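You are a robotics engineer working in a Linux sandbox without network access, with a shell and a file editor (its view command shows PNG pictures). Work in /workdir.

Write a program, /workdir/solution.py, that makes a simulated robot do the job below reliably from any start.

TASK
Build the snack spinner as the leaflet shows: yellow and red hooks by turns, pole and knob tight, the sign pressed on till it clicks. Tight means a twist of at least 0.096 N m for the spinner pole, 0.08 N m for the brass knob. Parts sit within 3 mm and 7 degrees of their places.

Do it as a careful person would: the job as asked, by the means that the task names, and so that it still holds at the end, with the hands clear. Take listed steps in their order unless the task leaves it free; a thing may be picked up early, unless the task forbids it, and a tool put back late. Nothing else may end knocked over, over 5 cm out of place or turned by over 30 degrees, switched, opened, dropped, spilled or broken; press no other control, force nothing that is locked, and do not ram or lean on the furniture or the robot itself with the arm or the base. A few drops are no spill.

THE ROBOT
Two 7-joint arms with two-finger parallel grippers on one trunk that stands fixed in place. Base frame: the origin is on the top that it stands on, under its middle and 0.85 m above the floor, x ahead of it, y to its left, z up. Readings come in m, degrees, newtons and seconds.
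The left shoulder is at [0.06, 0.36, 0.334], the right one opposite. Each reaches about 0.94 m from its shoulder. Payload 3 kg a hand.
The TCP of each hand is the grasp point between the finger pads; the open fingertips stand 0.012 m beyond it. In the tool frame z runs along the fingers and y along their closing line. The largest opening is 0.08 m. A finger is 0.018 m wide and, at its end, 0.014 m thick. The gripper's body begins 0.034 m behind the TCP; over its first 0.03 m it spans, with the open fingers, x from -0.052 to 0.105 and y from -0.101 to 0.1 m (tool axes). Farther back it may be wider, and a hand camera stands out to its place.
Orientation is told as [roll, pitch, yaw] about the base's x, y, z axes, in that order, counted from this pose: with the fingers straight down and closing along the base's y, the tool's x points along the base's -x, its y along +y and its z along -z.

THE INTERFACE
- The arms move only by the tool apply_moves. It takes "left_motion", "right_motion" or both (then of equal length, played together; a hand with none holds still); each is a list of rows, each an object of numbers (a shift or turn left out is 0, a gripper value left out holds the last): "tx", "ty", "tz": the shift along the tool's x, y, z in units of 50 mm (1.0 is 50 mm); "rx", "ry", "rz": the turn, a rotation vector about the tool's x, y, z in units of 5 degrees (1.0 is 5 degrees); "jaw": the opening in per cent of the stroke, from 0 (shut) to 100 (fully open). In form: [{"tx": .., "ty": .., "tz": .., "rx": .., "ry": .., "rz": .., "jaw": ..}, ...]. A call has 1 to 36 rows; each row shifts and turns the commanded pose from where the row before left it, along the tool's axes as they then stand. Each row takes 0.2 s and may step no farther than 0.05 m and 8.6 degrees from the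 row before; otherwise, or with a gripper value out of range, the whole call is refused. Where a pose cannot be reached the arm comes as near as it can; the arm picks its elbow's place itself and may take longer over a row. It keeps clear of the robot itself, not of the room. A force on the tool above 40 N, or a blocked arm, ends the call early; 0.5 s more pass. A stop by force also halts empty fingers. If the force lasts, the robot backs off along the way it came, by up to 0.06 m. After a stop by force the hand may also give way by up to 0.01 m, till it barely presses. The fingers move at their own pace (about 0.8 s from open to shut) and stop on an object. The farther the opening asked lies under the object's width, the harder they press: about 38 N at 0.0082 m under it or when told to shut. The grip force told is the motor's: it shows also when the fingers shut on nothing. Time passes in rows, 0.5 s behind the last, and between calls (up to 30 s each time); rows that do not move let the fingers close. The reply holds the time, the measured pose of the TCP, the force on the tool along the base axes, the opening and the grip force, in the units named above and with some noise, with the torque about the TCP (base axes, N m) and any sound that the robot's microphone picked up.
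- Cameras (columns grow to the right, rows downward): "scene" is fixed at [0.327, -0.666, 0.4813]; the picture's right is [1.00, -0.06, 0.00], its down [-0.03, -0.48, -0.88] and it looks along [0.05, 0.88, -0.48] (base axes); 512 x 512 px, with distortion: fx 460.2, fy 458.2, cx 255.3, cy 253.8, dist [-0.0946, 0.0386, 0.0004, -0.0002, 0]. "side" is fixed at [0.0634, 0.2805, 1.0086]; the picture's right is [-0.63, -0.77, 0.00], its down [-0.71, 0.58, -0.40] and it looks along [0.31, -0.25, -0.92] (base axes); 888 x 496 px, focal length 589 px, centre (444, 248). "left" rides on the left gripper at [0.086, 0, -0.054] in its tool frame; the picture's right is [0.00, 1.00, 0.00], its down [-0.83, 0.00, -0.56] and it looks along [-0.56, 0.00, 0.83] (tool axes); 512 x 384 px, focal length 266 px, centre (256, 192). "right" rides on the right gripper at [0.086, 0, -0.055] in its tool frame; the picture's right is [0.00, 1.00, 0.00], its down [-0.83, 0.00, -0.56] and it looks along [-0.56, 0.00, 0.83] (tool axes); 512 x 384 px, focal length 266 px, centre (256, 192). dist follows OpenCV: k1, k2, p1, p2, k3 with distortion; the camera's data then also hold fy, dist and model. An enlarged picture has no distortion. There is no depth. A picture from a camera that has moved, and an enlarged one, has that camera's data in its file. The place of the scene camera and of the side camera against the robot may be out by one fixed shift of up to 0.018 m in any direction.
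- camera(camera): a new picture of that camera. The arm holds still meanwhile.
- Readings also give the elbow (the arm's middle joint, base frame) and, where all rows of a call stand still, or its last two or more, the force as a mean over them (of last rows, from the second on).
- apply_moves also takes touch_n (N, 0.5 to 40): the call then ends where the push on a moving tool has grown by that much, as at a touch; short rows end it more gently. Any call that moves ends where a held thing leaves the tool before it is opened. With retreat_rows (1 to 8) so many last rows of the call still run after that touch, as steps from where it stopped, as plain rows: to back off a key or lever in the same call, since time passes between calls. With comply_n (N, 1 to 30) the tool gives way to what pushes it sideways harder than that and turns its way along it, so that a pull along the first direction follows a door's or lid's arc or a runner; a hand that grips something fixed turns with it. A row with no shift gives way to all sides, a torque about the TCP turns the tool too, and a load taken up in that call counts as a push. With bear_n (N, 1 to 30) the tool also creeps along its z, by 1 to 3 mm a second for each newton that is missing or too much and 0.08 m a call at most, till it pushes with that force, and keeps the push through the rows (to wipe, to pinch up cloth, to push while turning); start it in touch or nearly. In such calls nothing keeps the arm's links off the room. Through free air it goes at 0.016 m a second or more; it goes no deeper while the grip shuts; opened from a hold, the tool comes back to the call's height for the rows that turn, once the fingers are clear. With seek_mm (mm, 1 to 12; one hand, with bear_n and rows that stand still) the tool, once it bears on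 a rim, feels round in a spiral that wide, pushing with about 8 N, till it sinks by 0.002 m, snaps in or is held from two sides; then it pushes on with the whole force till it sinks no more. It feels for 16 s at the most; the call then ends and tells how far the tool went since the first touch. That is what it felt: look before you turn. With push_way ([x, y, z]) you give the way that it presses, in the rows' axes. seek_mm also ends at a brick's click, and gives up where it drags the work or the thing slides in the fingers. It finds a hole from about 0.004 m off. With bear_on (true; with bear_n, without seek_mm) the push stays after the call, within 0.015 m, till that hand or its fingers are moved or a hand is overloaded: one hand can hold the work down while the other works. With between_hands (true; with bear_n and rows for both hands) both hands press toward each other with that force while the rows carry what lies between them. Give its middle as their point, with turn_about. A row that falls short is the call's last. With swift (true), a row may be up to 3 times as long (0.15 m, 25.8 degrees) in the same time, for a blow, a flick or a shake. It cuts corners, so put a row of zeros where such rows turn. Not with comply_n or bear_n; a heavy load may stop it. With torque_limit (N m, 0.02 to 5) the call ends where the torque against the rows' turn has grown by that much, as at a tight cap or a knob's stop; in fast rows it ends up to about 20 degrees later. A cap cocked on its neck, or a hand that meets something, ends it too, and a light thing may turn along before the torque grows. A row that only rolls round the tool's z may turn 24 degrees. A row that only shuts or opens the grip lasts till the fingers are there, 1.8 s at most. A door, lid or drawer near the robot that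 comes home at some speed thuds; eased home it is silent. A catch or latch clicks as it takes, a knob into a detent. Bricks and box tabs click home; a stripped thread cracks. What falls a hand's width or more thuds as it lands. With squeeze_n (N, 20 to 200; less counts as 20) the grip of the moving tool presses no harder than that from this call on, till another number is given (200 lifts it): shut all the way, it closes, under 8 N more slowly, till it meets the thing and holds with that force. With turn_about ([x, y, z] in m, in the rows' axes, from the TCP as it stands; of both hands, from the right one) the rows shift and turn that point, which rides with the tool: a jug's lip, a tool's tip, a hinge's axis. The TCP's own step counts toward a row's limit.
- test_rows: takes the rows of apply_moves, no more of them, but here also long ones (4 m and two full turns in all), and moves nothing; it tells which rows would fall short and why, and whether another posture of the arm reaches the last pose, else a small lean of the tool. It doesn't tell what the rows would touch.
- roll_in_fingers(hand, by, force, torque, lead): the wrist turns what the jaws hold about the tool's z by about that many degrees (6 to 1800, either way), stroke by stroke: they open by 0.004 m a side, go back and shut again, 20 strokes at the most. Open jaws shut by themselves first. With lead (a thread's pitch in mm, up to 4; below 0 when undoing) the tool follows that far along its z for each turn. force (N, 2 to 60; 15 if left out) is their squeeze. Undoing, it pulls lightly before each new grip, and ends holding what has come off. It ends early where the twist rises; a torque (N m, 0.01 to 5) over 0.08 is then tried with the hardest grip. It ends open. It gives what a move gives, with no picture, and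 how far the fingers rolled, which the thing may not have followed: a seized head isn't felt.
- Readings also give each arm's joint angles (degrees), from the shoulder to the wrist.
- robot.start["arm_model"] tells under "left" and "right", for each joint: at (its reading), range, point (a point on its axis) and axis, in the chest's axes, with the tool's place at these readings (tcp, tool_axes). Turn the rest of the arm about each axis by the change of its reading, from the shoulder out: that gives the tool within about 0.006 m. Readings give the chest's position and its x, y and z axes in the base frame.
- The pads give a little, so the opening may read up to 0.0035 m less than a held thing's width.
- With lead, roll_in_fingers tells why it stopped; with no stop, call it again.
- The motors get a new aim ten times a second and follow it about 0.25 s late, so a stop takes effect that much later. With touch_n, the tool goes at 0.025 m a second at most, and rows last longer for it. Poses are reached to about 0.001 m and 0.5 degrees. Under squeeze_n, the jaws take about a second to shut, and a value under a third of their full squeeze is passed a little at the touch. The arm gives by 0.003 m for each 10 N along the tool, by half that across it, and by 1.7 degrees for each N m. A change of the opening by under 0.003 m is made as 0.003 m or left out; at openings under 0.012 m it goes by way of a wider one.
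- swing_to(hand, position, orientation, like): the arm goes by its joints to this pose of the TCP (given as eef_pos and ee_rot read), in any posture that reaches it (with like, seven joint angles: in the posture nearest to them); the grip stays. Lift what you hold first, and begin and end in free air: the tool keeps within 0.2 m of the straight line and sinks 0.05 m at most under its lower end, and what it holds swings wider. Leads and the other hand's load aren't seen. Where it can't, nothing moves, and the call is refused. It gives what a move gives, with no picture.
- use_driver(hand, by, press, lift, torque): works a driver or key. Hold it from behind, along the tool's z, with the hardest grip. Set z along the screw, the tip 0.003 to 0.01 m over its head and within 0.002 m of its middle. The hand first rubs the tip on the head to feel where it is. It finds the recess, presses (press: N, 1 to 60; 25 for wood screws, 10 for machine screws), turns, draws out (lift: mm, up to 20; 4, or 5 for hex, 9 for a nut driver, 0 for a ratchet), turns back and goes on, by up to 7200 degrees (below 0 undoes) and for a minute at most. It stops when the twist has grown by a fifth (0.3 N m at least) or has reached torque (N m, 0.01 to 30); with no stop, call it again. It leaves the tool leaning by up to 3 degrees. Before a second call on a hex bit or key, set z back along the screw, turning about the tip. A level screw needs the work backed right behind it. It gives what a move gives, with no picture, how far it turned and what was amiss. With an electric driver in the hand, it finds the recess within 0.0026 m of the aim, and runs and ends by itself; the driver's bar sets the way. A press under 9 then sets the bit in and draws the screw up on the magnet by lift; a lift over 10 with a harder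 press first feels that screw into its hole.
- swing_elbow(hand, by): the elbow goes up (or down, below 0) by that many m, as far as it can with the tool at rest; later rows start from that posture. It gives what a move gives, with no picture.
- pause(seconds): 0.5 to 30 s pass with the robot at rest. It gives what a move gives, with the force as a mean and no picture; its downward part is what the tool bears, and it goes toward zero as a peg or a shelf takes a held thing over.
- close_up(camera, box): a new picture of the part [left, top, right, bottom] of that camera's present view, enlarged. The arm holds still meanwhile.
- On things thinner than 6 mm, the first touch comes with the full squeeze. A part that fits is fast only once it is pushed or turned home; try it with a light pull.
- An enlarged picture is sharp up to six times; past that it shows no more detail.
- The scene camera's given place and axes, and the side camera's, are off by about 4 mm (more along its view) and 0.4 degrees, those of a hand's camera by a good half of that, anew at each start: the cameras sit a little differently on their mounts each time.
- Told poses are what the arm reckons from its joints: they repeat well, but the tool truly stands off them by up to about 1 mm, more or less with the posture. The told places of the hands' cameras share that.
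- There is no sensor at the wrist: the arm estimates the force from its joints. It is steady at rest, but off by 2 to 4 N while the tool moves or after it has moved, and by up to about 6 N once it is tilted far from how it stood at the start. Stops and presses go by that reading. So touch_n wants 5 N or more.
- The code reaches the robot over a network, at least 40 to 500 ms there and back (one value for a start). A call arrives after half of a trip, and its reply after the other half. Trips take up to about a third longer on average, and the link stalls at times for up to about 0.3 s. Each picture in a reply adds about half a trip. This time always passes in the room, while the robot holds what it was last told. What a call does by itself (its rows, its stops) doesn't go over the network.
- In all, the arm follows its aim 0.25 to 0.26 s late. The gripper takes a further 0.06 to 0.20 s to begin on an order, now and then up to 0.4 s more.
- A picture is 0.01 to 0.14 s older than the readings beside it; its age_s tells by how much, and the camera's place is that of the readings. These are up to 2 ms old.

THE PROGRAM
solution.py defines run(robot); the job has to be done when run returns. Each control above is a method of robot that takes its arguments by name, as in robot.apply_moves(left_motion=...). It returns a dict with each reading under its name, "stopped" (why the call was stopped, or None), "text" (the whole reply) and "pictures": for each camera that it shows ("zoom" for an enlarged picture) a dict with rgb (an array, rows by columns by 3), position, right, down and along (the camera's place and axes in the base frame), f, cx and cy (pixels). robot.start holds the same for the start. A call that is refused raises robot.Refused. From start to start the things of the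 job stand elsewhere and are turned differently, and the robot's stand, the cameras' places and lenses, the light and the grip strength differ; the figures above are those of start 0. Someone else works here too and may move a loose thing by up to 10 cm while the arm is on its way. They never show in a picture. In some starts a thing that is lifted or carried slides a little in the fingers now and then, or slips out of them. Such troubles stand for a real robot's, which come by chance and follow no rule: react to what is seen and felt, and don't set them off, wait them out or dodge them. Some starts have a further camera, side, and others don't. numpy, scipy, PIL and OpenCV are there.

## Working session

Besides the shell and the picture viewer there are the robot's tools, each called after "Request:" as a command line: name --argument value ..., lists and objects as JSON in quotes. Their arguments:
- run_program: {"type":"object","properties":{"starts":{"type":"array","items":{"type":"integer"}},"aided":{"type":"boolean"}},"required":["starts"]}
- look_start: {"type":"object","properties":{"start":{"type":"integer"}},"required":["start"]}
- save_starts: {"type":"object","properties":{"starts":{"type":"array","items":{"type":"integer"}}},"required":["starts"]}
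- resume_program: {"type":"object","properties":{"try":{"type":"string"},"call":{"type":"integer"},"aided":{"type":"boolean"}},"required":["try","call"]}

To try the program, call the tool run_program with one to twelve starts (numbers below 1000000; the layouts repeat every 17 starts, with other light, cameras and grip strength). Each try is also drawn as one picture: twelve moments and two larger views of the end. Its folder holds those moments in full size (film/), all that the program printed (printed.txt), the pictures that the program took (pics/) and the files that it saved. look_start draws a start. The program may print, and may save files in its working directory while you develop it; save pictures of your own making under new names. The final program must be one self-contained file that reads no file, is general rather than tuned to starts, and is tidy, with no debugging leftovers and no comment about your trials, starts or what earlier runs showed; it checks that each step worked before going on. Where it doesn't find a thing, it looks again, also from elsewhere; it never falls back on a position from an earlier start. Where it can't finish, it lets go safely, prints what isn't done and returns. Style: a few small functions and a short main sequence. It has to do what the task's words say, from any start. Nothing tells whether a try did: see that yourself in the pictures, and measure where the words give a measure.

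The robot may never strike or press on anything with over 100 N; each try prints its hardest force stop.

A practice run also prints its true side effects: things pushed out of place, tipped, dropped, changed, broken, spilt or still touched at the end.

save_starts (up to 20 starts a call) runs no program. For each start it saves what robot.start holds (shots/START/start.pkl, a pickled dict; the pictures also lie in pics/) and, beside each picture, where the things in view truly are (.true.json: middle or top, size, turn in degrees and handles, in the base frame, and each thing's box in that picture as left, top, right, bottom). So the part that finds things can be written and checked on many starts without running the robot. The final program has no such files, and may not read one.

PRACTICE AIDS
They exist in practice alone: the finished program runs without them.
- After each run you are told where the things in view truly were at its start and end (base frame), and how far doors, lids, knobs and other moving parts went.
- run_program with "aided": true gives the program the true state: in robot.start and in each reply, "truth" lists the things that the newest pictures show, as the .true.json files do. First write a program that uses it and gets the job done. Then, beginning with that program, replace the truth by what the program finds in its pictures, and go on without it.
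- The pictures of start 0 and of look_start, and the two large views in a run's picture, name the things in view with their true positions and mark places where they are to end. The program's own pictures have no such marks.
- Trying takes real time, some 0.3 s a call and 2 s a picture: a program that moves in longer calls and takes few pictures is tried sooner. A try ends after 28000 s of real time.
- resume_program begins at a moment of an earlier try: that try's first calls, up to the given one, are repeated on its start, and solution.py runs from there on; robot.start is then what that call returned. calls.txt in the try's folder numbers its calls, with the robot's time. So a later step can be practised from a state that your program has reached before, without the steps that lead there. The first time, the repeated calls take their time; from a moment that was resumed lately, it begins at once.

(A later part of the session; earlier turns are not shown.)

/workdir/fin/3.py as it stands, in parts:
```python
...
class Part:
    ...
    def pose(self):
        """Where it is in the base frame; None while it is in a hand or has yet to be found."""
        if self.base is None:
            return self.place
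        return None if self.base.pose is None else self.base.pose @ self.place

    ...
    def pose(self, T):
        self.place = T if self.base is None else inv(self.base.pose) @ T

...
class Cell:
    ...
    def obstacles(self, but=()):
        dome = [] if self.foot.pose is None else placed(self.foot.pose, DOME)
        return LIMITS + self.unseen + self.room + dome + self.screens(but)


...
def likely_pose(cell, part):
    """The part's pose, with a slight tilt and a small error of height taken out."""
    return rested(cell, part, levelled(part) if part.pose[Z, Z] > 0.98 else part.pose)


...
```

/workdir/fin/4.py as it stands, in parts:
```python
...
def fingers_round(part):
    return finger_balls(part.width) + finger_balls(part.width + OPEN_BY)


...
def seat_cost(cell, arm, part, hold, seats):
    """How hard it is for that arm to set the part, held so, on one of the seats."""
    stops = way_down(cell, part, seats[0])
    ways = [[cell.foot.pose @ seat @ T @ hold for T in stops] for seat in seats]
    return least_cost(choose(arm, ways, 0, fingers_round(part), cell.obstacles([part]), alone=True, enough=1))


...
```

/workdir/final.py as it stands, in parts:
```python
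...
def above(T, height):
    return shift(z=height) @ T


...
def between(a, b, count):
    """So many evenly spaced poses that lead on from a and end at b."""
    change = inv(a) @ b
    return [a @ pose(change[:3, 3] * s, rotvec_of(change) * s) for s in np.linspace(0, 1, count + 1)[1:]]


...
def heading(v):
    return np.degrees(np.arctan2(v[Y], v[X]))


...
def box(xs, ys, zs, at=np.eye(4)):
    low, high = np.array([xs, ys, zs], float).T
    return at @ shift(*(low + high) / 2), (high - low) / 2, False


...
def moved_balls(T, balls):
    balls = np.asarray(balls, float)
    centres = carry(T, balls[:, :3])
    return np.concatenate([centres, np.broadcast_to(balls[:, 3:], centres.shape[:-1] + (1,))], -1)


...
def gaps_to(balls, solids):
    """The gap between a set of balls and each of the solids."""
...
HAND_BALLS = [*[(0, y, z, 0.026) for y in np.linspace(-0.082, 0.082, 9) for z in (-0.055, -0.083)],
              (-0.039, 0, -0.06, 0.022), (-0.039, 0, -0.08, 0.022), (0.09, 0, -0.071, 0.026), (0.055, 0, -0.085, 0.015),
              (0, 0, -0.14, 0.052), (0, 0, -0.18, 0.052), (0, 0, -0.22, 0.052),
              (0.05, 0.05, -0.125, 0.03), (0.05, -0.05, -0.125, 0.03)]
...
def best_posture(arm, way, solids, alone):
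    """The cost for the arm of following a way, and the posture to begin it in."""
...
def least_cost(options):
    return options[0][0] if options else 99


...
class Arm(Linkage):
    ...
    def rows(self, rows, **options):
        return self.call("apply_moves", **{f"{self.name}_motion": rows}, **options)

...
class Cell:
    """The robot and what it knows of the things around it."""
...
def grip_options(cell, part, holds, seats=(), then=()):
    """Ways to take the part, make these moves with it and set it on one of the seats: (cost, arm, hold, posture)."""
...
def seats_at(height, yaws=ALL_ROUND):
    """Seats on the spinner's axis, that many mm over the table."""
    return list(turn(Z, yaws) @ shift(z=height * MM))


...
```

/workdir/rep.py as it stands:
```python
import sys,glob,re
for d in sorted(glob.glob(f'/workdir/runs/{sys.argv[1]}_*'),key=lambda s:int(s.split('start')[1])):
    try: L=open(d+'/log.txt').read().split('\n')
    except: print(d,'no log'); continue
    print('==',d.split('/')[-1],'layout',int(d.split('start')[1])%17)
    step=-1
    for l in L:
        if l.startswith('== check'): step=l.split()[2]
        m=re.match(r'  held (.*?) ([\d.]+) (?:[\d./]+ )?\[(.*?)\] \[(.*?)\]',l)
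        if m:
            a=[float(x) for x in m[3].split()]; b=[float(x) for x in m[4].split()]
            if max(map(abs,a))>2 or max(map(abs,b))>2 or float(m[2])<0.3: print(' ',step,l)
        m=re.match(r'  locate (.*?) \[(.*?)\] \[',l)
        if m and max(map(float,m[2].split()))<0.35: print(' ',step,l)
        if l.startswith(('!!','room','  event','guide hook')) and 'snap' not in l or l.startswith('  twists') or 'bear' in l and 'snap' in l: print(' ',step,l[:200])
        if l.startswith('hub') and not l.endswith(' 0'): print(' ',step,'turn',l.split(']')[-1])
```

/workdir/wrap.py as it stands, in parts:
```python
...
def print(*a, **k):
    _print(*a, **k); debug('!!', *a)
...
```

Request:
run_program --starts '[103,104,105,106,107,108,109,110,111,112]'

```text
start 103: the program ran to its end; ended at 258 s after 200 calls; force stops 0; side effects: none; picture: runs/069_start103/film.png
truly, at the start (base frame, m): spinner foot middle [0.318, 0.19, 0.018], turned -133.0 degrees; bearing ring middle [0.436, -0.129, 0.004], turned 89.0 degrees; spinner hub middle [0.354, -0.007, 0.021], turned -93.0 degrees; yellow hook middle [0.242, 0.452, 0.023], turned -89.0 degrees; yellow hook middle [0.282, 0.452, 0.023], turned -89.0 degrees; red hook middle [0.322, 0.453, 0.023], turned -89.0 degrees; red hook middle [0.362, 0.453, 0.023], turned -89.0 degrees; yellow hook middle [0.402, 0.454, 0.023], turned -89.0 degrees; red hook middle [0.442, 0.454, 0.023], turned -89.0 degrees; spinner pole middle [0.381, -0.078, 0.106], turned -93.0 degrees; brass knob middle [0.292, -0.096, 0.023], turned -43.0 degrees; snack sign middle [0.443, -0.036, 0.042], turned -93.0 degrees; spinner leaflet middle [0.638, 0.128, 0.133], turned -90.0 degrees; hook board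 middle [0.342, 0.449, 0.011], turned -89.0 degrees; crown cap middle [0.49, -0.243, 0.273], turned -52.0 degrees; bean packet middle [0.18, 0.69, 0.06], turned -90.0 degrees
truly, at the end (base frame, m): spinner foot middle [0.318, 0.19, 0.018], turned -133.0 degrees; bearing ring middle [0.436, -0.129, 0.004], turned 89.0 degrees; spinner hub middle [0.354, -0.007, 0.021], turned -93.0 degrees; yellow hook middle [0.242, 0.452, 0.023], turned -89.0 degrees; yellow hook middle [0.282, 0.452, 0.023], turned -89.0 degrees; red hook middle [0.322, 0.453, 0.023], turned -89.0 degrees; red hook middle [0.362, 0.453, 0.023], turned -89.0 degrees; yellow hook middle [0.402, 0.454, 0.023], turned -89.0 degrees; red hook middle [0.442, 0.454, 0.023], turned -89.0 degrees; spinner pole middle [0.318, 0.19, 0.118], turned -91.0 degrees; brass knob middle [0.294, -0.095, 0.023], turned 38.0 degrees; snack sign middle [0.443, -0.036, 0.042], turned -93.0 degrees; crown cap middle [0.421, -0.385, 0.273], turned -98.0 degrees; crown cap middle [0.392, -0.251, 0.273], turned -76.0 degrees; crown cap middle [0.513, -0.363, 0.273], turned -112.0 degrees; crown cap middle [0.49, -0.243, 0.273], turned -52.0 degrees
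truly, parts that move: ring pull turns from 0 (shut) to 85 (open) degrees: -0 at the start, -0 to -0 on the way, -0 at the end
Trouble at the bearing ring: no hand can take the bearing ring.
Trouble at the bearing ring: no hand can take the bearing ring.
Trouble at the bearing ring: no hand can take the bearing ring.
Trouble at the bearing ring: no hand can take the bearing ring.
Trouble at the bearing ring: no hand can take the bearing ring.
Stopped: the bearing ring could not be fitted. Not done: bearing ring, hub, brass knob, yellow hook, yellow hook, yellow hook, red hook, red hook, red hook, sign.

start 104: the program ran to its end; ended at 1478 s after 1004 calls; force stops 0; side effects: none; picture: runs/069_start104/film.png
truly, at the start (base frame, m): spinner foot middle [0.275, 0.154, 0.018], turned 177.0 degrees; bearing ring middle [0.293, -0.091, 0.009], turned 74.0 degrees; spinner hub middle [0.393, -0.091, 0.019], turned 65.0 degrees; yellow hook middle [0.245, 0.354, 0.023], turned -90.0 degrees; yellow hook middle [0.285, 0.354, 0.023], turned -90.0 degrees; red hook middle [0.325, 0.354, 0.023], turned -90.0 degrees; red hook middle [0.365, 0.354, 0.023], turned -90.0 degrees; yellow hook middle [0.405, 0.354, 0.023], turned -90.0 degrees; red hook middle [0.445, 0.354, 0.023], turned -90.0 degrees; spinner pole middle [0.401, -0.218, 0.106], turned -87.0 degrees; brass knob middle [0.307, -0.162, 0.023], turned 85.0 degrees; snack sign middle [0.459, -0.17, 0.042], turned -87.0 degrees; right curtain middle [0.176, 0.723, 0.359], slid to 0.6446 (shut 0.0, open 0.806); spinner leaflet middle [0.613, 0.164, 0.133], turned -88.0 degrees; bean packet middle [0.18, 0.59, 0.06], turned -90.0 degrees; hook board middle [0.345, 0.35, 0.011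], turned -90.0 degrees
truly, at the end (base frame, m): spinner foot middle [0.275, 0.155, 0.018], turned 177.0 degrees; bearing ring middle [0.275, 0.155, 0.176], turned -125.0 degrees; spinner hub middle [0.275, 0.155, 0.191], turned 157.0 degrees; yellow hook middle [0.331, 0.197, 0.202], turned 37.0 degrees; yellow hook middle [0.21, 0.182, 0.202], turned 157.0 degrees; red hook middle [0.34, 0.128, 0.202], turned -23.0 degrees; red hook middle [0.266, 0.224, 0.202], turned 97.0 degrees; yellow hook middle [0.284, 0.085, 0.202], turned -83.0 degrees; red hook middle [0.219, 0.113, 0.202], turned -143.0 degrees; spinner pole middle [0.275, 0.155, 0.118], turned 105.0 degrees; brass knob middle [0.275, 0.155, 0.224], turned -21.0 degrees; snack sign middle [0.275, 0.155, 0.266], turned -143.0 degrees; crown cap middle [0.392, -0.351, 0.273], turned -76.0 degrees; crown cap middle [0.49, -0.343, 0.273], turned -52.0 degrees; crown cap middle [0.513, -0.463, 0.273], turned -112.0 degrees
truly, parts that move: right curtain slides from 0 (shut) to 806 (open) mm: 644.6 at the start, 644.6 to 644.6 on the way, 644.6 at the end; ring pull turns from 0 (shut) to 85 (open) degrees: -0 at the start, -0 to -0 on the way, -0 at the end
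The spinner is built.

start 105: the program ran to its end; ended at 1734 s after 1026 calls; force stops 0; side effects: none; picture: runs/069_start105/film.png
truly, at the start (base frame, m): spinner foot middle [0.274, 0.104, 0.018], turned -131.0 degrees; bearing ring middle [0.259, -0.153, 0.014], turned 135.0 degrees; spinner hub middle [0.356, -0.095, 0.021], turned -87.0 degrees; yellow hook middle [0.245, 0.354, 0.023], turned -90.0 degrees; yellow hook middle [0.285, 0.354, 0.023], turned -90.0 degrees; red hook middle [0.325, 0.354, 0.023], turned -90.0 degrees; red hook middle [0.365, 0.354, 0.023], turned -90.0 degrees; yellow hook middle [0.405, 0.354, 0.023], turned -90.0 degrees; red hook middle [0.445, 0.354, 0.023], turned -90.0 degrees; spinner pole middle [0.389, -0.163, 0.106], turned -87.0 degrees; brass knob middle [0.325, -0.174, 0.023], turned 39.0 degrees; snack sign middle [0.447, -0.115, 0.042], turned -87.0 degrees; spinner leaflet middle [0.62, 0.066, 0.133], turned -88.0 degrees; right curtain middle [0.175, 0.723, 0.359], slid to 0.6446 (shut 0.0, open 0.806); bean packet middle [0.18, 0.59, 0.06], turned -90.0 degrees; hook board middle [0.345, 0.35, 0.011], turned -90.0 degrees
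truly, at the end (base frame, m): spinner foot middle [0.274, 0.104, 0.018], turned -131.0 degrees; bearing ring middle [0.274, 0.104, 0.176], turned 127.0 degrees; spinner hub middle [0.274, 0.104, 0.191], turned -73.0 degrees; yellow hook middle [0.206, 0.12, 0.202], turned 167.0 degrees; yellow hook middle [0.322, 0.155, 0.202], turned 47.0 degrees; red hook middle [0.342, 0.088, 0.202], turned -13.0 degrees; red hook middle [0.254, 0.171, 0.202], turned 107.0 degrees; yellow hook middle [0.294, 0.037, 0.202], turned -73.0 degrees; red hook middle [0.226, 0.053, 0.202], turned -133.0 degrees; spinner pole middle [0.274, 0.104, 0.118], turned -11.0 degrees; brass knob middle [0.274, 0.104, 0.224], turned -6.0 degrees; snack sign middle [0.274, 0.104, 0.266], turned -13.0 degrees; crown cap middle [0.392, -0.351, 0.273], turned -76.0 degrees; crown cap middle [0.49, -0.343, 0.273], turned -52.0 degrees; crown cap middle [0.513, -0.463, 0.273], turned -112.0 degrees
truly, parts that move: right curtain slides from 0 (shut) to 806 (open) mm: 644.6 at the start, 644.6 to 644.6 on the way, 644.6 at the end; ring pull turns from 0 (shut) to 85 (open) degrees: -0 at the start, -0 to -0 on the way, -0 at the end
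The spinner is built.

start 106: the program ran to its end; ended at 1831 s after 995 calls; force stops 0; side effects: none; picture: runs/069_start106/film.png
truly, at the start (base frame, m): spinner foot middle [0.362, 0.116, 0.018], turned -107.0 degrees; bearing ring middle [0.221, -0.169, 0.014], turned -156.0 degrees; spinner hub middle [0.203, -0.088, 0.017], turned 90.0 degrees; yellow hook middle [0.256, 0.337, 0.023], turned -78.0 degrees; yellow hook middle [0.295, 0.345, 0.023], turned -78.0 degrees; red hook middle [0.334, 0.354, 0.023], turned -78.0 degrees; red hook middle [0.373, 0.362, 0.023], turned -78.0 degrees; yellow hook middle [0.413, 0.371, 0.023], turned -78.0 degrees; red hook middle [0.452, 0.379, 0.023], turned -78.0 degrees; spinner pole middle [0.375, -0.185, 0.106], turned -90.0 degrees; brass knob middle [0.289, -0.17, 0.023], turned 116.0 degrees; snack sign middle [0.435, -0.14, 0.042], turned -90.0 degrees; spinner leaflet middle [0.626, 0.098, 0.133], turned -90.0 degrees; hook board middle [0.355, 0.354, 0.011], turned -78.0 degrees; right curtain middle [0.176, 0.723, 0.359], slid to 0.6446 (shut 0.0, open 0.806); bean packet middle [0.18, 0.59, 0.06], turned -90.0 degrees
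truly, at the end (base frame, m): spinner foot middle [0.362, 0.116, 0.018], turned -107.0 degrees; bearing ring middle [0.362, 0.116, 0.176], turned 73.0 degrees; spinner hub middle [0.363, 0.116, 0.191], turned -61.0 degrees; yellow hook middle [0.326, 0.056, 0.202], turned -121.0 degrees; yellow hook middle [0.433, 0.114, 0.202], turned -1.0 degrees; red hook middle [0.399, 0.176, 0.202], turned 59.0 degrees; red hook middle [0.396, 0.054, 0.202], turned -61.0 degrees; yellow hook middle [0.329, 0.178, 0.202], turned 119.0 degrees; red hook middle [0.293, 0.117, 0.202], turned 179.0 degrees; spinner pole middle [0.362, 0.116, 0.118], turned -60.0 degrees; brass knob middle [0.362, 0.116, 0.224], turned -67.0 degrees; snack sign middle [0.362, 0.116, 0.266], turned -121.0 degrees; crown cap middle [0.392, -0.351, 0.273], turned -76.0 degrees; crown cap middle [0.421, -0.485, 0.273], turned -98.0 degrees; crown cap middle [0.49, -0.343, 0.273], turned -52.0 degrees; crown cap middle [0.513, -0.463, 0.273], turned -112.0 degrees
truly, parts that move: right curtain slides from 0 (shut) to 806 (open) mm: 644.6 at the start, 644.6 to 644.6 on the way, 644.6 at the end; ring pull turns from 0 (shut) to 85 (open) degrees: -0 at the start, -0 to -0 on the way, -0 at the end
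The spinner is built.

start 107: the program ran to its end; ended at 1568 s after 1098 calls; force stops 0; side effects: none; picture: runs/069_start107/film.png
truly, at the start (base frame, m): spinner foot middle [0.273, 0.144, 0.018], turned 2.0 degrees; bearing ring middle [0.222, -0.131, 0.014], turned -147.0 degrees; spinner hub middle [0.326, -0.095, 0.019], turned 64.0 degrees; yellow hook middle [0.25, 0.355, 0.023], turned -90.0 degrees; yellow hook middle [0.29, 0.356, 0.023], turned -90.0 degrees; red hook middle [0.33, 0.356, 0.023], turned -90.0 degrees; red hook middle [0.37, 0.356, 0.023], turned -90.0 degrees; yellow hook middle [0.41, 0.356, 0.023], turned -90.0 degrees; red hook middle [0.45, 0.356, 0.023], turned -90.0 degrees; spinner pole middle [0.372, -0.218, 0.106], turned -85.0 degrees; brass knob middle [0.092, -0.206, 0.013], turned -12.0 degrees; snack sign middle [0.428, -0.168, 0.042], turned -85.0 degrees; right curtain middle [0.176, 0.723, 0.359], slid to 0.6446 (shut 0.0, open 0.806); spinner leaflet middle [0.628, 0.091, 0.133], turned -90.0 degrees; bean packet middle [0.18, 0.59, 0.06], turned -90.0 degrees; hook board middle [0.35, 0.352, 0.011], turned -90.0 degrees
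truly, at the end (base frame, m): spinner foot middle [0.273, 0.144, 0.018], turned 2.0 degrees; bearing ring middle [0.273, 0.145, 0.176], turned -141.0 degrees; spinner hub middle [0.273, 0.144, 0.191], turned -177.0 degrees; yellow hook middle [0.305, 0.207, 0.202], turned 63.0 degrees; yellow hook middle [0.311, 0.085, 0.202], turned -57.0 degrees; red hook middle [0.235, 0.203, 0.202], turned 123.0 degrees; red hook middle [0.343, 0.148, 0.202], turned 3.0 degrees; yellow hook middle [0.203, 0.14, 0.202], turned -177.0 degrees; red hook middle [0.241, 0.082, 0.202], turned -117.0 degrees; spinner pole middle [0.273, 0.144, 0.118], turned 108.0 degrees; brass knob middle [0.273, 0.144, 0.224], turned 66.0 degrees; snack sign middle [0.273, 0.144, 0.266], turned -177.0 degrees; crown cap middle [0.392, -0.351, 0.273], turned -76.0 degrees; crown cap middle [0.421, -0.485, 0.273], turned -98.0 degrees; crown cap middle [0.49, -0.343, 0.273], turned -52.0 degrees; crown cap middle [0.513, -0.463, 0.273], turned -112.0 degrees
truly, parts that move: right curtain slides from 0 (shut) to 806 (open) mm: 644.6 at the start, 644.6 to 644.6 on the way, 644.6 at the end; ring pull turns from 0 (shut) to 85 (open) degrees: -0 at the start, -0 to -0 on the way, -0 at the end
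The spinner is built.

start 108: the program ran to its end; ended at 1457 s after 947 calls; force stops 0; side effects: none; picture: runs/069_start108/film.png
truly, at the start (base frame, m): spinner foot middle [0.325, 0.109, 0.018], turned -14.0 degrees; bearing ring middle [0.233, -0.132, 0.014], turned -75.0 degrees; spinner hub middle [0.321, -0.07, 0.02], turned 97.0 degrees; yellow hook middle [0.25, 0.372, 0.023], turned -98.0 degrees; yellow hook middle [0.289, 0.367, 0.023], turned -98.0 degrees; red hook middle [0.329, 0.361, 0.023], turned -98.0 degrees; red hook middle [0.369, 0.356, 0.023], turned -98.0 degrees; yellow hook middle [0.408, 0.35, 0.023], turned -98.0 degrees; red hook middle [0.448, 0.345, 0.023], turned -98.0 degrees; spinner pole middle [0.382, -0.195, 0.106], turned -89.0 degrees; brass knob middle [0.248, -0.218, 0.023], turned -101.0 degrees; snack sign middle [0.441, -0.148, 0.042], turned -89.0 degrees; spinner leaflet middle [0.634, 0.108, 0.133], turned -92.0 degrees; hook board middle [0.348, 0.354, 0.011], turned -98.0 degrees; right curtain middle [0.176, 0.723, 0.359], slid to 0.6446 (shut 0.0, open 0.806); bean packet middle [0.18, 0.59, 0.06], turned -90.0 degrees
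truly, at the end (base frame, m): spinner foot middle [0.325, 0.109, 0.018], turned -14.0 degrees; bearing ring middle [0.326, 0.109, 0.176], turned -90.0 degrees; spinner hub middle [0.325, 0.109, 0.191], turned 133.0 degrees; yellow hook middle [0.277, 0.16, 0.202], turned 133.0 degrees; yellow hook middle [0.394, 0.125, 0.202], turned 13.0 degrees; red hook middle [0.374, 0.058, 0.202], turned -47.0 degrees; red hook middle [0.257, 0.092, 0.202], turned -166.0 degrees; yellow hook middle [0.306, 0.042, 0.202], turned -107.0 degrees; red hook middle [0.346, 0.176, 0.202], turned 73.0 degrees; spinner pole middle [0.325, 0.109, 0.118], turned 76.0 degrees; brass knob middle [0.325, 0.109, 0.224], turned -10.0 degrees; snack sign middle [0.325, 0.109, 0.266], turned 13.0 degrees; crown cap middle [0.392, -0.351, 0.273], turned -76.0 degrees; crown cap middle [0.49, -0.343, 0.273], turned -52.0 degrees; crown cap middle [0.513, -0.463, 0.273], turned -112.0 degrees
truly, parts that move: right curtain slides from 0 (shut) to 806 (open) mm: 644.6 at the start, 644.6 to 644.6 on the way, 644.6 at the end; ring pull turns from 0 (shut) to 85 (open) degrees: -0 at the start, -0 to -0 on the way, -0 at the end
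The spinner is built.

start 109: the program ran to its end; ended at 1943 s after 1120 calls; force stops 0; side effects: none; picture: runs/069_start109/film.png
truly, at the start (base frame, m): spinner foot middle [0.258, 0.218, 0.018], turned -128.0 degrees; bearing ring middle [0.42, 0.04, 0.004], turned -160.0 degrees; spinner hub middle [0.325, -0.119, 0.021], turned -16.0 degrees; yellow hook middle [0.263, 0.446, 0.023], turned -82.0 degrees; yellow hook middle [0.303, 0.451, 0.023], turned -82.0 degrees; red hook middle [0.342, 0.457, 0.023], turned -82.0 degrees; red hook middle [0.382, 0.462, 0.023], turned -82.0 degrees; yellow hook middle [0.422, 0.467, 0.023], turned -82.0 degrees; red hook middle [0.461, 0.472, 0.023], turned -82.0 degrees; spinner pole middle [0.387, -0.125, 0.106], turned -92.0 degrees; brass knob middle [0.259, -0.014, 0.023], turned 169.0 degrees; snack sign middle [0.449, -0.083, 0.042], turned -92.0 degrees; hook board middle [0.363, 0.455, 0.011], turned -82.0 degrees; spinner leaflet middle [0.634, 0.208, 0.133], turned -88.0 degrees; right curtain middle [0.176, 0.823, 0.359], slid to 0.6446 (shut 0.0, open 0.806); beer bottle middle [0.49, -0.243, 0.137], turned -52.0 degrees
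truly, at the end (base frame, m): spinner foot middle [0.258, 0.218, 0.018], turned -128.0 degrees; bearing ring middle [0.258, 0.217, 0.176], turned -135.0 degrees; spinner hub middle [0.258, 0.217, 0.191], turned -36.0 degrees; yellow hook middle [0.194, 0.188, 0.202], turned -156.0 degrees; yellow hook middle [0.265, 0.287, 0.202], turned 84.0 degrees; red hook middle [0.251, 0.147, 0.202], turned -96.0 degrees; red hook middle [0.201, 0.258, 0.202], turned 144.0 degrees; yellow hook middle [0.315, 0.176, 0.202], turned -36.0 degrees; red hook middle [0.322, 0.246, 0.202], turned 24.0 degrees; spinner pole middle [0.258, 0.218, 0.118], turned -135.0 degrees; brass knob middle [0.258, 0.218, 0.224], turned -38.0 degrees; snack sign middle [0.258, 0.218, 0.266], turned -156.0 degrees; crown cap middle [0.421, -0.385, 0.273], turned -98.0 degrees; crown cap middle [0.392, -0.251, 0.273], turned -76.0 degrees; crown cap middle [0.513, -0.363, 0.273], turned -112.0 degrees; crown cap middle [0.49, -0.243, 0.273], turned -52.0 degrees
truly, parts that move: right curtain slides from 0 (shut) to 806 (open) mm: 644.6 at the start, 644.6 to 644.6 on the way, 644.6 at the end; ring pull turns from 0 (shut) to 85 (open) degrees: -0 at the start, -0 to -0 on the way, -0 at the end; ring pull turns from 0 (shut) to 85 (open) degrees: -0 at the start, -0 to -0 on the way, -0 at the end; ring pull turns from 0 (shut) to 85 (open) degrees: -0 at the start, -0 to -0 on the way, -0 at the end
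The spinner is built.

start 110: the program ran to its end; ended at 1350 s after 974 calls; force stops 0; side effects: none; picture: runs/069_start110/film.png
truly, at the start (base frame, m): spinner foot middle [0.362, 0.165, 0.018], turned -113.0 degrees; bearing ring middle [0.231, -0.117, 0.011], turned 74.0 degrees; spinner hub middle [0.36, -0.027, 0.021], turned -138.0 degrees; yellow hook middle [0.257, 0.397, 0.023], turned -85.0 degrees; yellow hook middle [0.297, 0.4, 0.023], turned -85.0 degrees; red hook middle [0.336, 0.403, 0.023], turned -85.0 degrees; red hook middle [0.376, 0.406, 0.023], turned -85.0 degrees; yellow hook middle [0.416, 0.41, 0.023], turned -85.0 degrees; red hook middle [0.456, 0.413, 0.023], turned -85.0 degrees; spinner pole middle [0.391, -0.139, 0.106], turned -93.0 degrees; brass knob middle [0.277, -0.077, 0.023], turned 0.0 degrees; snack sign middle [0.454, -0.098, 0.042], turned -93.0 degrees; hook board middle [0.357, 0.401, 0.011], turned -85.0 degrees; spinner leaflet middle [0.613, 0.112, 0.133], turned -92.0 degrees; bean packet middle [0.18, 0.64, 0.06], turned -90.0 degrees; right curtain middle [0.176, 0.773, 0.359], slid to 0.6446 (shut 0.0, open 0.806)
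truly, at the end (base frame, m): spinner foot middle [0.362, 0.165, 0.018], turned -113.0 degrees; bearing ring middle [0.363, 0.165, 0.176], turned 36.0 degrees; spinner hub middle [0.362, 0.165, 0.191], turned -122.0 degrees; yellow hook middle [0.325, 0.106, 0.202], turned -122.0 degrees; yellow hook middle [0.432, 0.163, 0.202], turned -2.0 degrees; red hook middle [0.292, 0.167, 0.202], turned 178.0 degrees; red hook middle [0.395, 0.103, 0.202], turned -62.0 degrees; yellow hook middle [0.33, 0.227, 0.202], turned 118.0 degrees; red hook middle [0.4, 0.224, 0.202], turned 58.0 degrees; spinner pole middle [0.362, 0.165, 0.118], turned -60.0 degrees; brass knob middle [0.362, 0.165, 0.224], turned -20.0 degrees; snack sign middle [0.362, 0.165, 0.266], turned -62.0 degrees; crown cap middle [0.392, -0.301, 0.273], turned -76.0 degrees; crown cap middle [0.421, -0.435, 0.273], turned -98.0 degrees; crown cap middle [0.49, -0.293, 0.273], turned -52.0 degrees; crown cap middle [0.513, -0.413, 0.273], turned -112.0 degrees
truly, parts that move: right curtain slides from 0 (shut) to 806 (open) mm: 644.6 at the start, 644.6 to 644.6 on the way, 644.6 at the end; ring pull turns from 0 (shut) to 85 (open) degrees: -0 at the start, -0 to -0 on the way, -0 at the end
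The spinner is built.

start 111: the program ran to its end; ended at 1342 s after 998 calls; force stops 0; side effects: none; picture: runs/069_start111/film.png
truly, at the start (base frame, m): spinner foot middle [0.244, 0.098, 0.018], turned -106.0 degrees; bearing ring middle [0.483, -0.134, 0.011], turned -180.0 degrees; spinner hub middle [0.35, -0.07, 0.02], turned 103.0 degrees; yellow hook middle [0.239, 0.359, 0.023], turned -94.0 degrees; yellow hook middle [0.279, 0.356, 0.023], turned -94.0 degrees; red hook middle [0.319, 0.354, 0.023], turned -94.0 degrees; red hook middle [0.359, 0.351, 0.023], turned -94.0 degrees; yellow hook middle [0.399, 0.348, 0.023], turned -94.0 degrees; red hook middle [0.439, 0.345, 0.023], turned -94.0 degrees; spinner pole middle [0.35, -0.204, 0.106], turned -111.0 degrees; brass knob middle [0.27, -0.162, 0.023], turned 95.0 degrees; snack sign middle [0.422, -0.183, 0.042], turned -111.0 degrees; hook board middle [0.339, 0.348, 0.011], turned -94.0 degrees; spinner leaflet middle [0.624, 0.095, 0.133], turned -93.0 degrees; bean packet middle [0.18, 0.59, 0.06], turned -90.0 degrees; crown cap middle [0.49, -0.343, 0.273], turned -52.0 degrees
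truly, at the end (base frame, m): spinner foot middle [0.244, 0.098, 0.018], turned -106.0 degrees; bearing ring middle [0.244, 0.099, 0.176], turned 158.0 degrees; spinner hub middle [0.244, 0.098, 0.191], turned -124.0 degrees; yellow hook middle [0.174, 0.104, 0.202], turned 176.0 degrees; yellow hook middle [0.283, 0.157, 0.202], turned 56.0 degrees; red hook middle [0.314, 0.093, 0.202], turned -4.0 degrees; red hook middle [0.213, 0.161, 0.202], turned 116.0 degrees; yellow hook middle [0.275, 0.035, 0.202], turned -64.0 degrees; red hook middle [0.205, 0.04, 0.202], turned -124.0 degrees; spinner pole middle [0.244, 0.098, 0.118], turned 71.0 degrees; brass knob middle [0.244, 0.098, 0.224], turned -18.0 degrees; snack sign middle [0.244, 0.098, 0.266], turned -64.0 degrees; crown cap middle [0.392, -0.351, 0.273], turned -76.0 degrees; crown cap middle [0.421, -0.485, 0.273], turned -98.0 degrees; crown cap middle [0.49, -0.343, 0.273], turned -52.0 degrees; crown cap middle [0.513, -0.463, 0.273], turned -112.0 degrees
truly, parts that move: ring pull turns from 0 (shut) to 85 (open) degrees: -0 at the start, -0 to -0 on the way, -0 at the end
The spinner is built.

start 112: the program ran to its end; ended at 1576 s after 1007 calls; force stops 0; side effects: none; picture: runs/069_start112/film.png
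truly, at the start (base frame, m): spinner foot middle [0.33, 0.143, 0.018], turned 85.0 degrees; bearing ring middle [0.427, -0.081, 0.012], turned 127.0 degrees; spinner hub middle [0.329, -0.129, 0.021], turned -93.0 degrees; yellow hook middle [0.256, 0.358, 0.023], turned -92.0 degrees; yellow hook middle [0.296, 0.357, 0.023], turned -92.0 degrees; red hook middle [0.336, 0.355, 0.023], turned -92.0 degrees; red hook middle [0.376, 0.354, 0.023], turned -92.0 degrees; yellow hook middle [0.416, 0.352, 0.023], turned -92.0 degrees; red hook middle [0.456, 0.351, 0.023], turned -92.0 degrees; spinner pole middle [0.356, -0.201, 0.106], turned -93.0 degrees; brass knob middle [0.286, -0.227, 0.023], turned -115.0 degrees; snack sign middle [0.418, -0.16, 0.042], turned -93.0 degrees; spinner leaflet middle [0.599, 0.099, 0.133], turned -90.0 degrees; hook board middle [0.356, 0.35, 0.011], turned -92.0 degrees; crown cap middle [0.49, -0.343, 0.273], turned -52.0 degrees; right curtain middle [0.176, 0.723, 0.359], slid to 0.6446 (shut 0.0, open 0.806)
truly, at the end (base frame, m): spinner foot middle [0.33, 0.143, 0.018], turned 85.0 degrees; bearing ring middle [0.331, 0.143, 0.176], turned 8.0 degrees; spinner hub middle [0.331, 0.143, 0.191], turned -180.0 degrees; yellow hook middle [0.26, 0.143, 0.202], turned -180.0 degrees; yellow hook middle [0.365, 0.205, 0.202], turned 61.0 degrees; red hook middle [0.295, 0.204, 0.202], turned 120.0 degrees; red hook middle [0.401, 0.144, 0.202], turned 0.0 degrees; yellow hook middle [0.366, 0.083, 0.202], turned -60.0 degrees; red hook middle [0.296, 0.083, 0.202], turned -120.0 degrees; spinner pole middle [0.33, 0.143, 0.118], turned 56.0 degrees; brass knob middle [0.33, 0.143, 0.224], turned -71.0 degrees; snack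 sign middle [0.33, 0.143, 0.266], turned -120.0 degrees; crown cap middle [0.392, -0.351, 0.273], turned -76.0 degrees; crown cap middle [0.49, -0.343, 0.273], turned -52.0 degrees; crown cap middle [0.513, -0.463, 0.273], turned -112.0 degrees
truly, parts that move: right curtain slides from 0 (shut) to 806 (open) mm: 644.6 at the start, 644.6 to 644.6 on the way, 644.6 at the end; ring pull turns from 0 (shut) to 85 (open) degrees: -0 at the start, -0 to -0 on the way, -0 at the end
The spinner is built.
```

```bash
cd /workdir; python3 rep.py 069 | grep -v " held .* 0\.[4-9]" | cut -c1-190 | head -120
```

```text
== 069_start103 layout 1
  -1 room [np.float64(-206.30232518490416)]
  0   twists [0.16 0.15 0.13 0.15 0.24]
  1 !! Trouble at the bearing ring: no hand can take the bearing ring.
  1 !! Trouble at the bearing ring: no hand can take the bearing ring.
  1 !! Trouble at the bearing ring: no hand can take the bearing ring.
  1 !! Trouble at the bearing ring: no hand can take the bearing ring.
  1 !! Trouble at the bearing ring: no hand can take the bearing ring.
  1 !! Stopped: the bearing ring could not be fitted. Not done: bearing ring, hub, brass knob, yellow hook, yellow hook, yellow hook, red hook, red hook, red hook, sign.
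== 069_start104 layout 2
  -1 room [np.float64(-310.2750676443162)]
  0   twists [0.2  0.21 0.1  0.17 0.24]
  3   twists [0.44 0.52 0.3  0.46]
  4 guide hook board turn 0.0 x 38.0
  7 guide hook board turn 0.0 x -48.0
  10 !! The spinner is built.
== 069_start105 layout 3
  -1 room [np.float64(-307.24881781981827)]
  0   twists [0.12 0.16 0.23 0.24]
  3   twists [0.13 0.11 0.04 0.   0.09 0.04 0.06 0.18 0.33 0.16]
  4 guide hook board turn 0.0 x 38.0
  10 !! The spinner is built.
== 069_start106 layout 4
  -1 room [np.float64(-306.9813172666389)]
  0   twists [0.12 0.13 0.16 0.16 0.15 0.19 0.16]
  3   twists [ 0.02 -0.03 -0.03 -0.01  0.04  0.16  0.29  0.4 ]
  4 guide hook board turn 0.0 x 28.0
  10 !! The spinner is built.
== 069_start107 layout 5
  -1 room [np.float64(-306.3528210212891)]
  0   twists [0.16 0.14 0.15 0.17 0.15 0.15 0.14 0.2 ]
  3   twists [0.28 0.27 0.24 0.38]
  4 guide hook board turn 0.0 x 38.0
  10 !! The spinner is built.
== 069_start108 layout 6
  -1 room [np.float64(-308.5029208710987)]
  0   twists [0.18 0.2  0.33 0.31]
  3   twists [0.35 0.33 0.35 0.25]
  4 guide hook board turn 0.0 x 38.0
  10 !! The spinner is built.
== 069_start109 layout 7
  -1 room [np.float64(-213.1630303095713)]
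  0   twists [ 0.11  0.16  0.19  0.13  0.15  0.15 -0.01  0.2   0.11  0.18  0.17  0.12  0.16]
  3   twists [0.14 0.08 0.18 0.11 0.16 0.11 0.15 0.08 0.14 0.18 0.19 0.34]
  10 !! The spinner is built.
== 069_start110 layout 8
  -1 room [np.float64(-258.73452352401773)]
  0   twists [0.21 0.13 0.22 0.22]
  3   twists [0.49 0.43 0.38 0.27]
  4 guide hook board turn 0.0 x 28.0
  10 !! The spinner is built.
== 069_start111 layout 9
  -1 room [np.float64(-307.0365980777383)]
  0   twists [0.26 0.16 0.2  0.21]
  3   twists [ 0.02 -0.01 -0.02  0.07  0.21  0.25  0.24]
  4 guide hook board turn 0.0 x 38.0
  10 !! The spinner is built.
== 069_start112 layout 10
  -1 room [np.float64(-309.47800831187067)]
  0   twists [0.35 0.26 0.26 0.28]
  3   held brass knob 0.28 [-0.06 -0.01 -0.31] [ 0.   0.3 -0. ] k71
  3   twists [0.31 0.27 0.31 0.32]
  4 guide hook board turn 0.0 x 38.0
  10 !! The spinner is built.
```

```bash
cd /workdir && grep -l "not where it was" runs/*/printed.txt | head -20; grep -h "not where it was" runs/*/printed.txt | sort | uniq -c; grep -h "^grip bearing ring" runs/06[67]_*/log.txt | cut -c1-100; grep -h "seen" runs/069_start103/log.txt | head -8; cat cell0.py | head -40; ls runs/069_start103/pics | grep "right.png"
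```

```text
runs/020_start3/printed.txt
runs/024_start3/printed.txt
runs/025_start3/printed.txt
runs/044_start0/printed.txt
runs/053_start55/printed.txt
runs/054_start63/printed.txt
runs/054_start66/printed.txt
runs/057_start52/printed.txt
      3     raise Trouble(f"the {part.name} is not where it was")
      3 <run_path>.Trouble: the spinner pole is not where it was
      1 bearing ring: the bearing ring is not where it was
      1 brass knob: the brass knob is not where it was
      1 brass knob: the spinner is not where it was
      1 hub: the hub is not where it was
      1 spinner pole: the spinner pole is not where it was
grip bearing ring left 5.13 tilt 30.0 [ 74.  27.   1. 123. -50.  41. -49.] t 268.6
grip bearing ring right 4.82 tilt 30.0 [ 11.   8.  44. 156. -20.  49.  -1.] t 314.1
grip bearing ring left 5.3 tilt 12.13 [ 54.  24.  14. 130.   5.  36.  55.] t 256.4
grip bearing ring right 7.09 tilt 7.59 [  20.   19.    7.  139.  -26.   22. -105.] t 270.2
grip bearing ring right 7.24 tilt 28.53 [ 43.  23.   1. 129. -28.  51.  -9.] t 274.2
grip bearing ring right 4.76 tilt 10.53 [ 26.   8.  22. 157. -27.  25. -17.] t 251.6
grip bearing ring right 5.59 tilt 19.44 [ 47.  23. -23. 132.  22.  47.  15.] t 291.1
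grip bearing ring right 5.54 tilt 15.0 [ 57.   5. -10. 160.  33.  27.  31.] t 277.8
grip bearing ring right 4.56 tilt 30.0 [ 53.  16.  10. 143. -20.  51.  -9.] t 398.6
grip bearing ring right 8.41 tilt 15.0 [ 75.  26. -42. 149.  36.   6.  31.] t 288.1
grip bearing ring left 4.74 tilt 11.78 [ 54.  26.  19. 125. -21.  43. -17.] t 502.8
grip bearing ring right 4.78 tilt 45.0 [ 55.  11.  13. 153. -31.  60.  -9.] t 521.6
grip bearing ring right 4.93 tilt 30.0 [ 81.   4. -24. 160. -10.  46.  -9.] t 279.5
grip bearing ring left 5.86 tilt 15.0 [ 58.  32.  16. 124.  -1.  12. -33.] t 272.9
grip bearing ring left 9.59 tilt 15.0 [ 39.  33.  13. 122.  -1.  12. -25.] t 270.2
grip bearing ring left 4.98 tilt 2.99 [ 56.  27.  16. 126. -21.  30. -49.] t 281.6
grip bearing ring left 5.38 tilt 15.0 [ 65.  30.   6. 117.   8.  46.  31.] t 288.7
grip bearing ring right 4.69 tilt 45.0 [ 36.  12.  34. 155. -46.  60.  -9.] t 269.6
grip bearing ring right 5.04 tilt 30.0 [ 56.  35.  -3. 109. -18.  62. -25.] t 282.6
  seen leaflet 0.67 [613. 130. 131.] k0
  seen spinner foot 0.59 [316. 194.  18.] k1
  seen hub 1.09 [353.  -6.  21.] k2
  seen sign 0.71 [443. -34.  38.] k3
  seen brass knob 0.57 [292. -95.  22.] k4
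  seen spinner pole 0.64 [381. -77. 104.] k5
  seen bearing ring 0.64 [ 436. -127.    7.] k6
  seen yellow hook 0.63 [401. 453.  21.] k7
def seg(a,b): return bar(*[sorted(v) for v in zip(a,b)])
FE=[seg((8.79,9.47,-5),(8.79,9.47,8)),seg((-7,8.35,-5.6),(7,8.35,-5.6)),seg((8.79,14.35,-5),(8.79,14.35,8)),seg((8.79,3,-5.6),(8.79,7,-5.6)),seg((-8.79,1.5,-5.6),(-8.79,6,-5.6))]
def calibrate(A):
    A.camera_error=np.eye(4)
    side=placed(shift(y=0.04),FE); mirror=[(shift(*(at[:3,3]*[1,-1,1])),h,r) for at,h,r in side]
    sh=Shape([],side+mirror); views=[A.picture(p,0.018) for p in carry(A.tool,[(0.005,0.047,0),(0.005,-0.047,0)])]
    for v in views: v.screens=[]
    T,q=max((fit(sh,S,views,(4e-3,4e-3,4e-3,.2,.2,.2),(12,8,5,3,2,2),prior=A.tool) for S in search(sh,A.tool,views,A.tool@CAMERA@grid((0.007,0.007,0.01),(0.001,0.001,0.002))@inv(CAMERA),4,keep=5)),key=lambda f:f[1])
    A.camera_error=inv(views[0].eye)@A.tool@inv(T)@views[0].eye
    debug('cal',A.name,q,A.camera_error[:3,3]*1000,np.degrees(rotvec_of(A.camera_error)))
def eye_at(P,az,el,d,roll=0):
    return shift(*P)@turn(Z,az)@turn(Y,-90-el)@turn(Z,-90+roll)@shift(z=-d)@inv(CAMERA)
class Cell:
    def __init__(s, robot, readings=None):
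        s.robot=robot; s.readings=dict(readings or robot.start); s.arms=[Arm(s,'right'),Arm(s,'left')]; s.dy=0; s.parts=[]
    first_pictures={n:dict(rgb=np.zeros((384,512,3),np.uint8),f=266.,cx=256,cy=192) for n in ('left','right')}
    def built(s):
        sh=[s.spinner.shape]+[p.shape.moved(p.place) for p in s.parts if p.base is s.spinner]
        P=Part('spinner',Shape(sum((x.solids for x in sh),[]),sum((x.holes for x in sh),[])),[]); P.pose=s.spinner.pose; return P
    def screens(s,but=()): return [x for p in s.parts if p not in but for x in p.solids]
    def obstacles(s,but=()):
        return [box((0.12,1),(-2,2),(0.9,2)),box((-1,1),(-2,2),(-1,0)),box((0.68,1),(-2,2),(0,2)),box((0.19,1),(0.525+s.dy,1),(0,2)),box((0.2,1),(-1,-0.31+s.dy),(0,0.28)),
          box((-0.3,0.05),(-0.05,0.05),(0,0.12)),box((-0.4,0.02),(-0.03,0.03),(0,1)),box((0,0.2),(-0.215,0.215),(0,0.33),shift(0.52,0.063)@turn(Z,2)@turn(Y,36))]+s.screens(but)
    def park(s,A):
        q=np.array([0,-60,0,125,0,85,-45.])
        if abs(A.joints-q).max()>10: A.swing(q)
000_right.png
012_right.png
016_right.png
019_right.png
024_right.png
```

```bash
cd /workdir && ls shots | tr '\n' ' '; ls runs/067_start86/ck1.pkl; grep -h "^grip bearing ring" runs/067_start86/log.txt; cat > h.py <<'EOF'
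import final, pickle, glob, time, sys
from final import *
np.set_printoptions(suppress=True,linewidth=200,precision=3)
RUNS={int(d.split('start')[1])%17:d for d in glob.glob('/workdir/runs/06[67]_*')}
def load(layout,step,edge=0.008):
    st=pickle.load(open(f'{RUNS[layout]}/ck{step}.pkl','rb'))
    class S: start=dict(st['readings'],pictures=dict(left=None,right=None))
    c=Cell(S); ps=c.parts+[c.leaflet]
    for p,(b,T) in zip(ps,st['poses']): p.base,p.place=None if b is None else ps[b],T
    c.room=list(st['extra']['room']); c.unseen=[]
    at,h,_=c.room[0]; c.edge=at[1,3]+h[1]+edge; c.room[0]=box((0.2,1),(-1,c.edge),(0,0.28))
    return c
def job(c,step):
    return [(c.pole,seats_at(26.5)),(c.ring,seats_at(172)),(c.hub,seats_at(180)),(c.knob,seats_at(210))][step] if step<4 else (c.sign,seats_at(233.5,heading(c.hub.place[:3,X])+np.arange(0,360,60)))
EOF
cat > h1.py <<'EOF'
from h import *
for L in range(17):
    out=[]
    for step in (0,1,2,3,10):
        r=[]
        for e in (0.008,0.02):
            c=load(L,step,e); p,s=job(c,step); r.append('%.1f'%least_cost(grip_options(c,p,p.holds,s)))
        out.append('/'.join(r))
    print(L,*out,flush=True)
EOF
time python3 h1.py
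```

```text
0 1 10 11 12 13 14 15 16 2 3 4 5 6 7 8 9 runs/067_start86/ck1.pkl
grip bearing ring left 9.59 tilt 15.0 [ 39.  33.  13. 122.  -1.  12. -25.] t 270.2
0 0.9/1.2 5.9/5.9 2.5/2.5 4.5/4.5 2.6/2.6
1 0.9/1.2 9.6/9.6 2.6/2.6 2.7/3.3 1.1/1.3
2 1.3/1.5 4.8/4.8 2.4/2.4 1.5/1.5 1.3/1.7
3 1.1/1.1 5.1/5.2 2.4/2.4 1.5/1.5 0.7/0.7
4 1.3/1.3 5.0/5.0 2.5/2.5 4.7/4.7 0.9/1.0
5 1.4/1.9 4.7/4.7 2.2/2.2 3.4/3.4 1.2/1.2
6 1.2/1.2 4.8/4.8 2.4/2.4 3.2/3.5 1.2/1.2
7 1.5/2.0 5.0/5.0 2.8/3.3 2.2/2.2 1.4/1.6
8 1.3/1.3 5.3/5.6 2.4/2.4 2.3/2.5 3.0/3.0
9 1.6/1.6 7.1/7.1 2.2/2.2 2.6/2.6 1.6/1.8
10 1.4/1.4 7.2/7.2 2.6/2.7 3.5/4.2 0.9/1.1
11 1.1/1.5 5.5/5.5 2.5/2.5 2.1/2.1 1.2/1.2
12 1.3/2.0 4.6/4.6 2.1/2.1 99.0/99.0 1.3/1.8
13 1.4/1.3 9.0/99.0 2.4/2.4 2.2/2.2 0.7/0.7
14 1.8/2.9 4.7/4.7 3.3/3.4 3.4/3.5 1.6/1.6
15 1.4/1.4 5.7/6.0 2.2/2.2 1.8/1.8 1.5/1.6
16 1.7/1.7 4.9/4.9 2.2/2.2 4.7/4.7 0.9/1.0
real	2m52.370s
user	2m50.847s
sys	0m1.480s
```

```bash
cd /workdir && cat > h2.py <<'EOF'
from h import *
def names(c,but):
    n=['table','wall','ceil','mast','mastfoot']+['bottles']*(len(c.room)-2)+['leaflet','rack']+['dome']*4
    return n+[p.name for p in c.parts if p not in but for s in p.solids]
def show(c,p,s):
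    at=likely_pose(c,p); so=c.obstacles([p]); N=names(c,[p]); print(p.name,at[:3,3],at[:3,2],'edge',c.edge,'board',c.part_board.pose[:3,3],heading(c.part_board.pose[:3,0]))
    for k,(hold,cost) in enumerate(p.holds):
        sc=[round(seat_cost(c,a,p,hold,s),1) for a in c.arms]; rows=[]
        for j,spin in enumerate(p.spins):
            way=[above(at@spin@hold,0.05),at@spin@hold]; st=np.array(way[:1]+between(*way,3))
            hg,fg=(gaps_to(moved_balls(st,b),so).min(0) for b in (HAND_BALLS,fingers_round(p)))
            if hg.min()>-0.002 and fg.min()>-0.002: rows.append('   spin %d hand %.1f %s fing %.1f %s arms %s'%(j*15,hg.min()*1e3,N[hg.argmin()],fg.min()*1e3,N[fg.argmin()],[round(float(best_posture(a,way,so,True)[0]),1) for a in c.arms]))
        print(' hold',k,'tilt %.0f'%np.degrees(np.arcsin(hold[0,2])),list(map(float,sc))); print('\n'.join(rows)) if rows else 0
if __name__=='__main__':
  for L,step in ((1,1),(12,3),(13,1)):
    c=load(L,step); show(c,*job(c,step))
EOF
python3 h2.py | head -120; grep -n "knob" runs/067_start80/log.txt | head -8 | cut -c1-200
```

```text
bearing ring [ 0.434 -0.129  0.   ] [0. 0. 1.] edge -0.21037547810522383 board [ 0.352 -0.032  0.   ] -2.6167265514742297
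 hold 0 tilt 0 [99.0, 99.0]
   spin 15 hand 5.7 sign fing -0.1 part board arms [102.6, 1.4]
 hold 1 tilt -15 [3.7, 3.4]
 hold 2 tilt 15 [3.3, 3.9]
   spin 15 hand 3.5 sign fing 0.3 part board arms [3.6, 1.8]
 hold 3 tilt -30 [3.0, 2.3]
 hold 4 tilt -45 [2.3, 1.7]
brass knob [ 0.276 -0.223  0.023] [ 0.636  0.771 -0.029] edge -0.3063854809682218 board [ 0.344 -0.174  0.   ] -7.372433162362527
 hold 0 tilt 0 [0.5, 0.3]
 hold 1 tilt -45 [0.6, 0.3]
 hold 2 tilt -60 [0.9, 0.4]
   spin 180 hand 5.3 part board fing -0.4 part board arms [2.1, 2.3]
 hold 3 tilt -75 [1.0, 0.7]
 hold 4 tilt -90 [1.7, 1.4]
   spin 195 hand 6.4 bottles fing -1.1 part board arms [3.8, 1.7]
 hold 5 tilt -90 [1.6, 1.4]
   spin 180 hand 16.9 bottles fing -0.8 part board arms [2.7, 0.9]
   spin 195 hand 3.6 bottles fing 1.8 part board arms [102.8, 100.9]
 hold 6 tilt 0 [0.5, 0.3]
 hold 7 tilt 45 [0.7, 1.0]
   spin 0 hand -0.7 part board fing 0.6 part board arms [101.8, 102.6]
 hold 8 tilt 60 [0.7, 0.9]
   spin 0 hand 18.9 part board fing -0.4 part board arms [0.6, 1.2]
 hold 9 tilt 75 [1.1, 1.0]
 hold 10 tilt 90 [1.8, 1.7]
 hold 11 tilt 90 [1.7, 1.4]
bearing ring [ 0.483 -0.208  0.   ] [0. 0. 1.] edge -0.30765461912123776 board [ 0.347 -0.14   0.   ] -0.1351667560625458
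 hold 0 tilt 0 [99.0, 99.0]
   spin 330 hand 2.3 bottles fing 0.9 part board arms [3.0, 3.2]
 hold 1 tilt -15 [3.6, 3.3]
 hold 2 tilt 15 [3.4, 3.6]
   spin 315 hand -0.8 leaflet fing -1.8 part board arms [102.2, 102.2]
   spin 330 hand 6.3 sign fing 1.3 part board arms [2.2, 2.3]
   spin 345 hand -1.9 bottles fing 2.2 table arms [101.8, 102.0]
 hold 3 tilt -30 [2.9, 2.5]
 hold 4 tilt -45 [2.3, 1.8]
7:  look brass knob [0.56] [ 289. -207.   21.   92.]
67:grip brass knob left 7.38 tilt 15.12 [ 57.  38.  10. 100.   2.  55. -65.] t 557.6
68:  locate brass knob [0.5] [ 277.08 -220.93   23.7 ] [-0.33  0.65  1.73] [ 0.1 -2.8 -0. ]
69:  locate brass knob [0.49] [ 276.73 -220.61   24.05] [-1.43  0.29  1.04] [ 0.6  0.5 -0. ]
71:  lift brass knob left -1.6
73:  held brass knob 0.39 0.39/0.44 [-0.08 -0.13 -0.76] [ 0.1 -0.6  0.3]
75:  held brass knob 0.39 0.39/0.43 [-0.   -0.18 -0.26] [0.1 0.2 0.1]
81:grip brass knob right 0.51 tilt 0.0 [ 56.   4.  -0. 122.   0.  54. -49.] t 636.4
```

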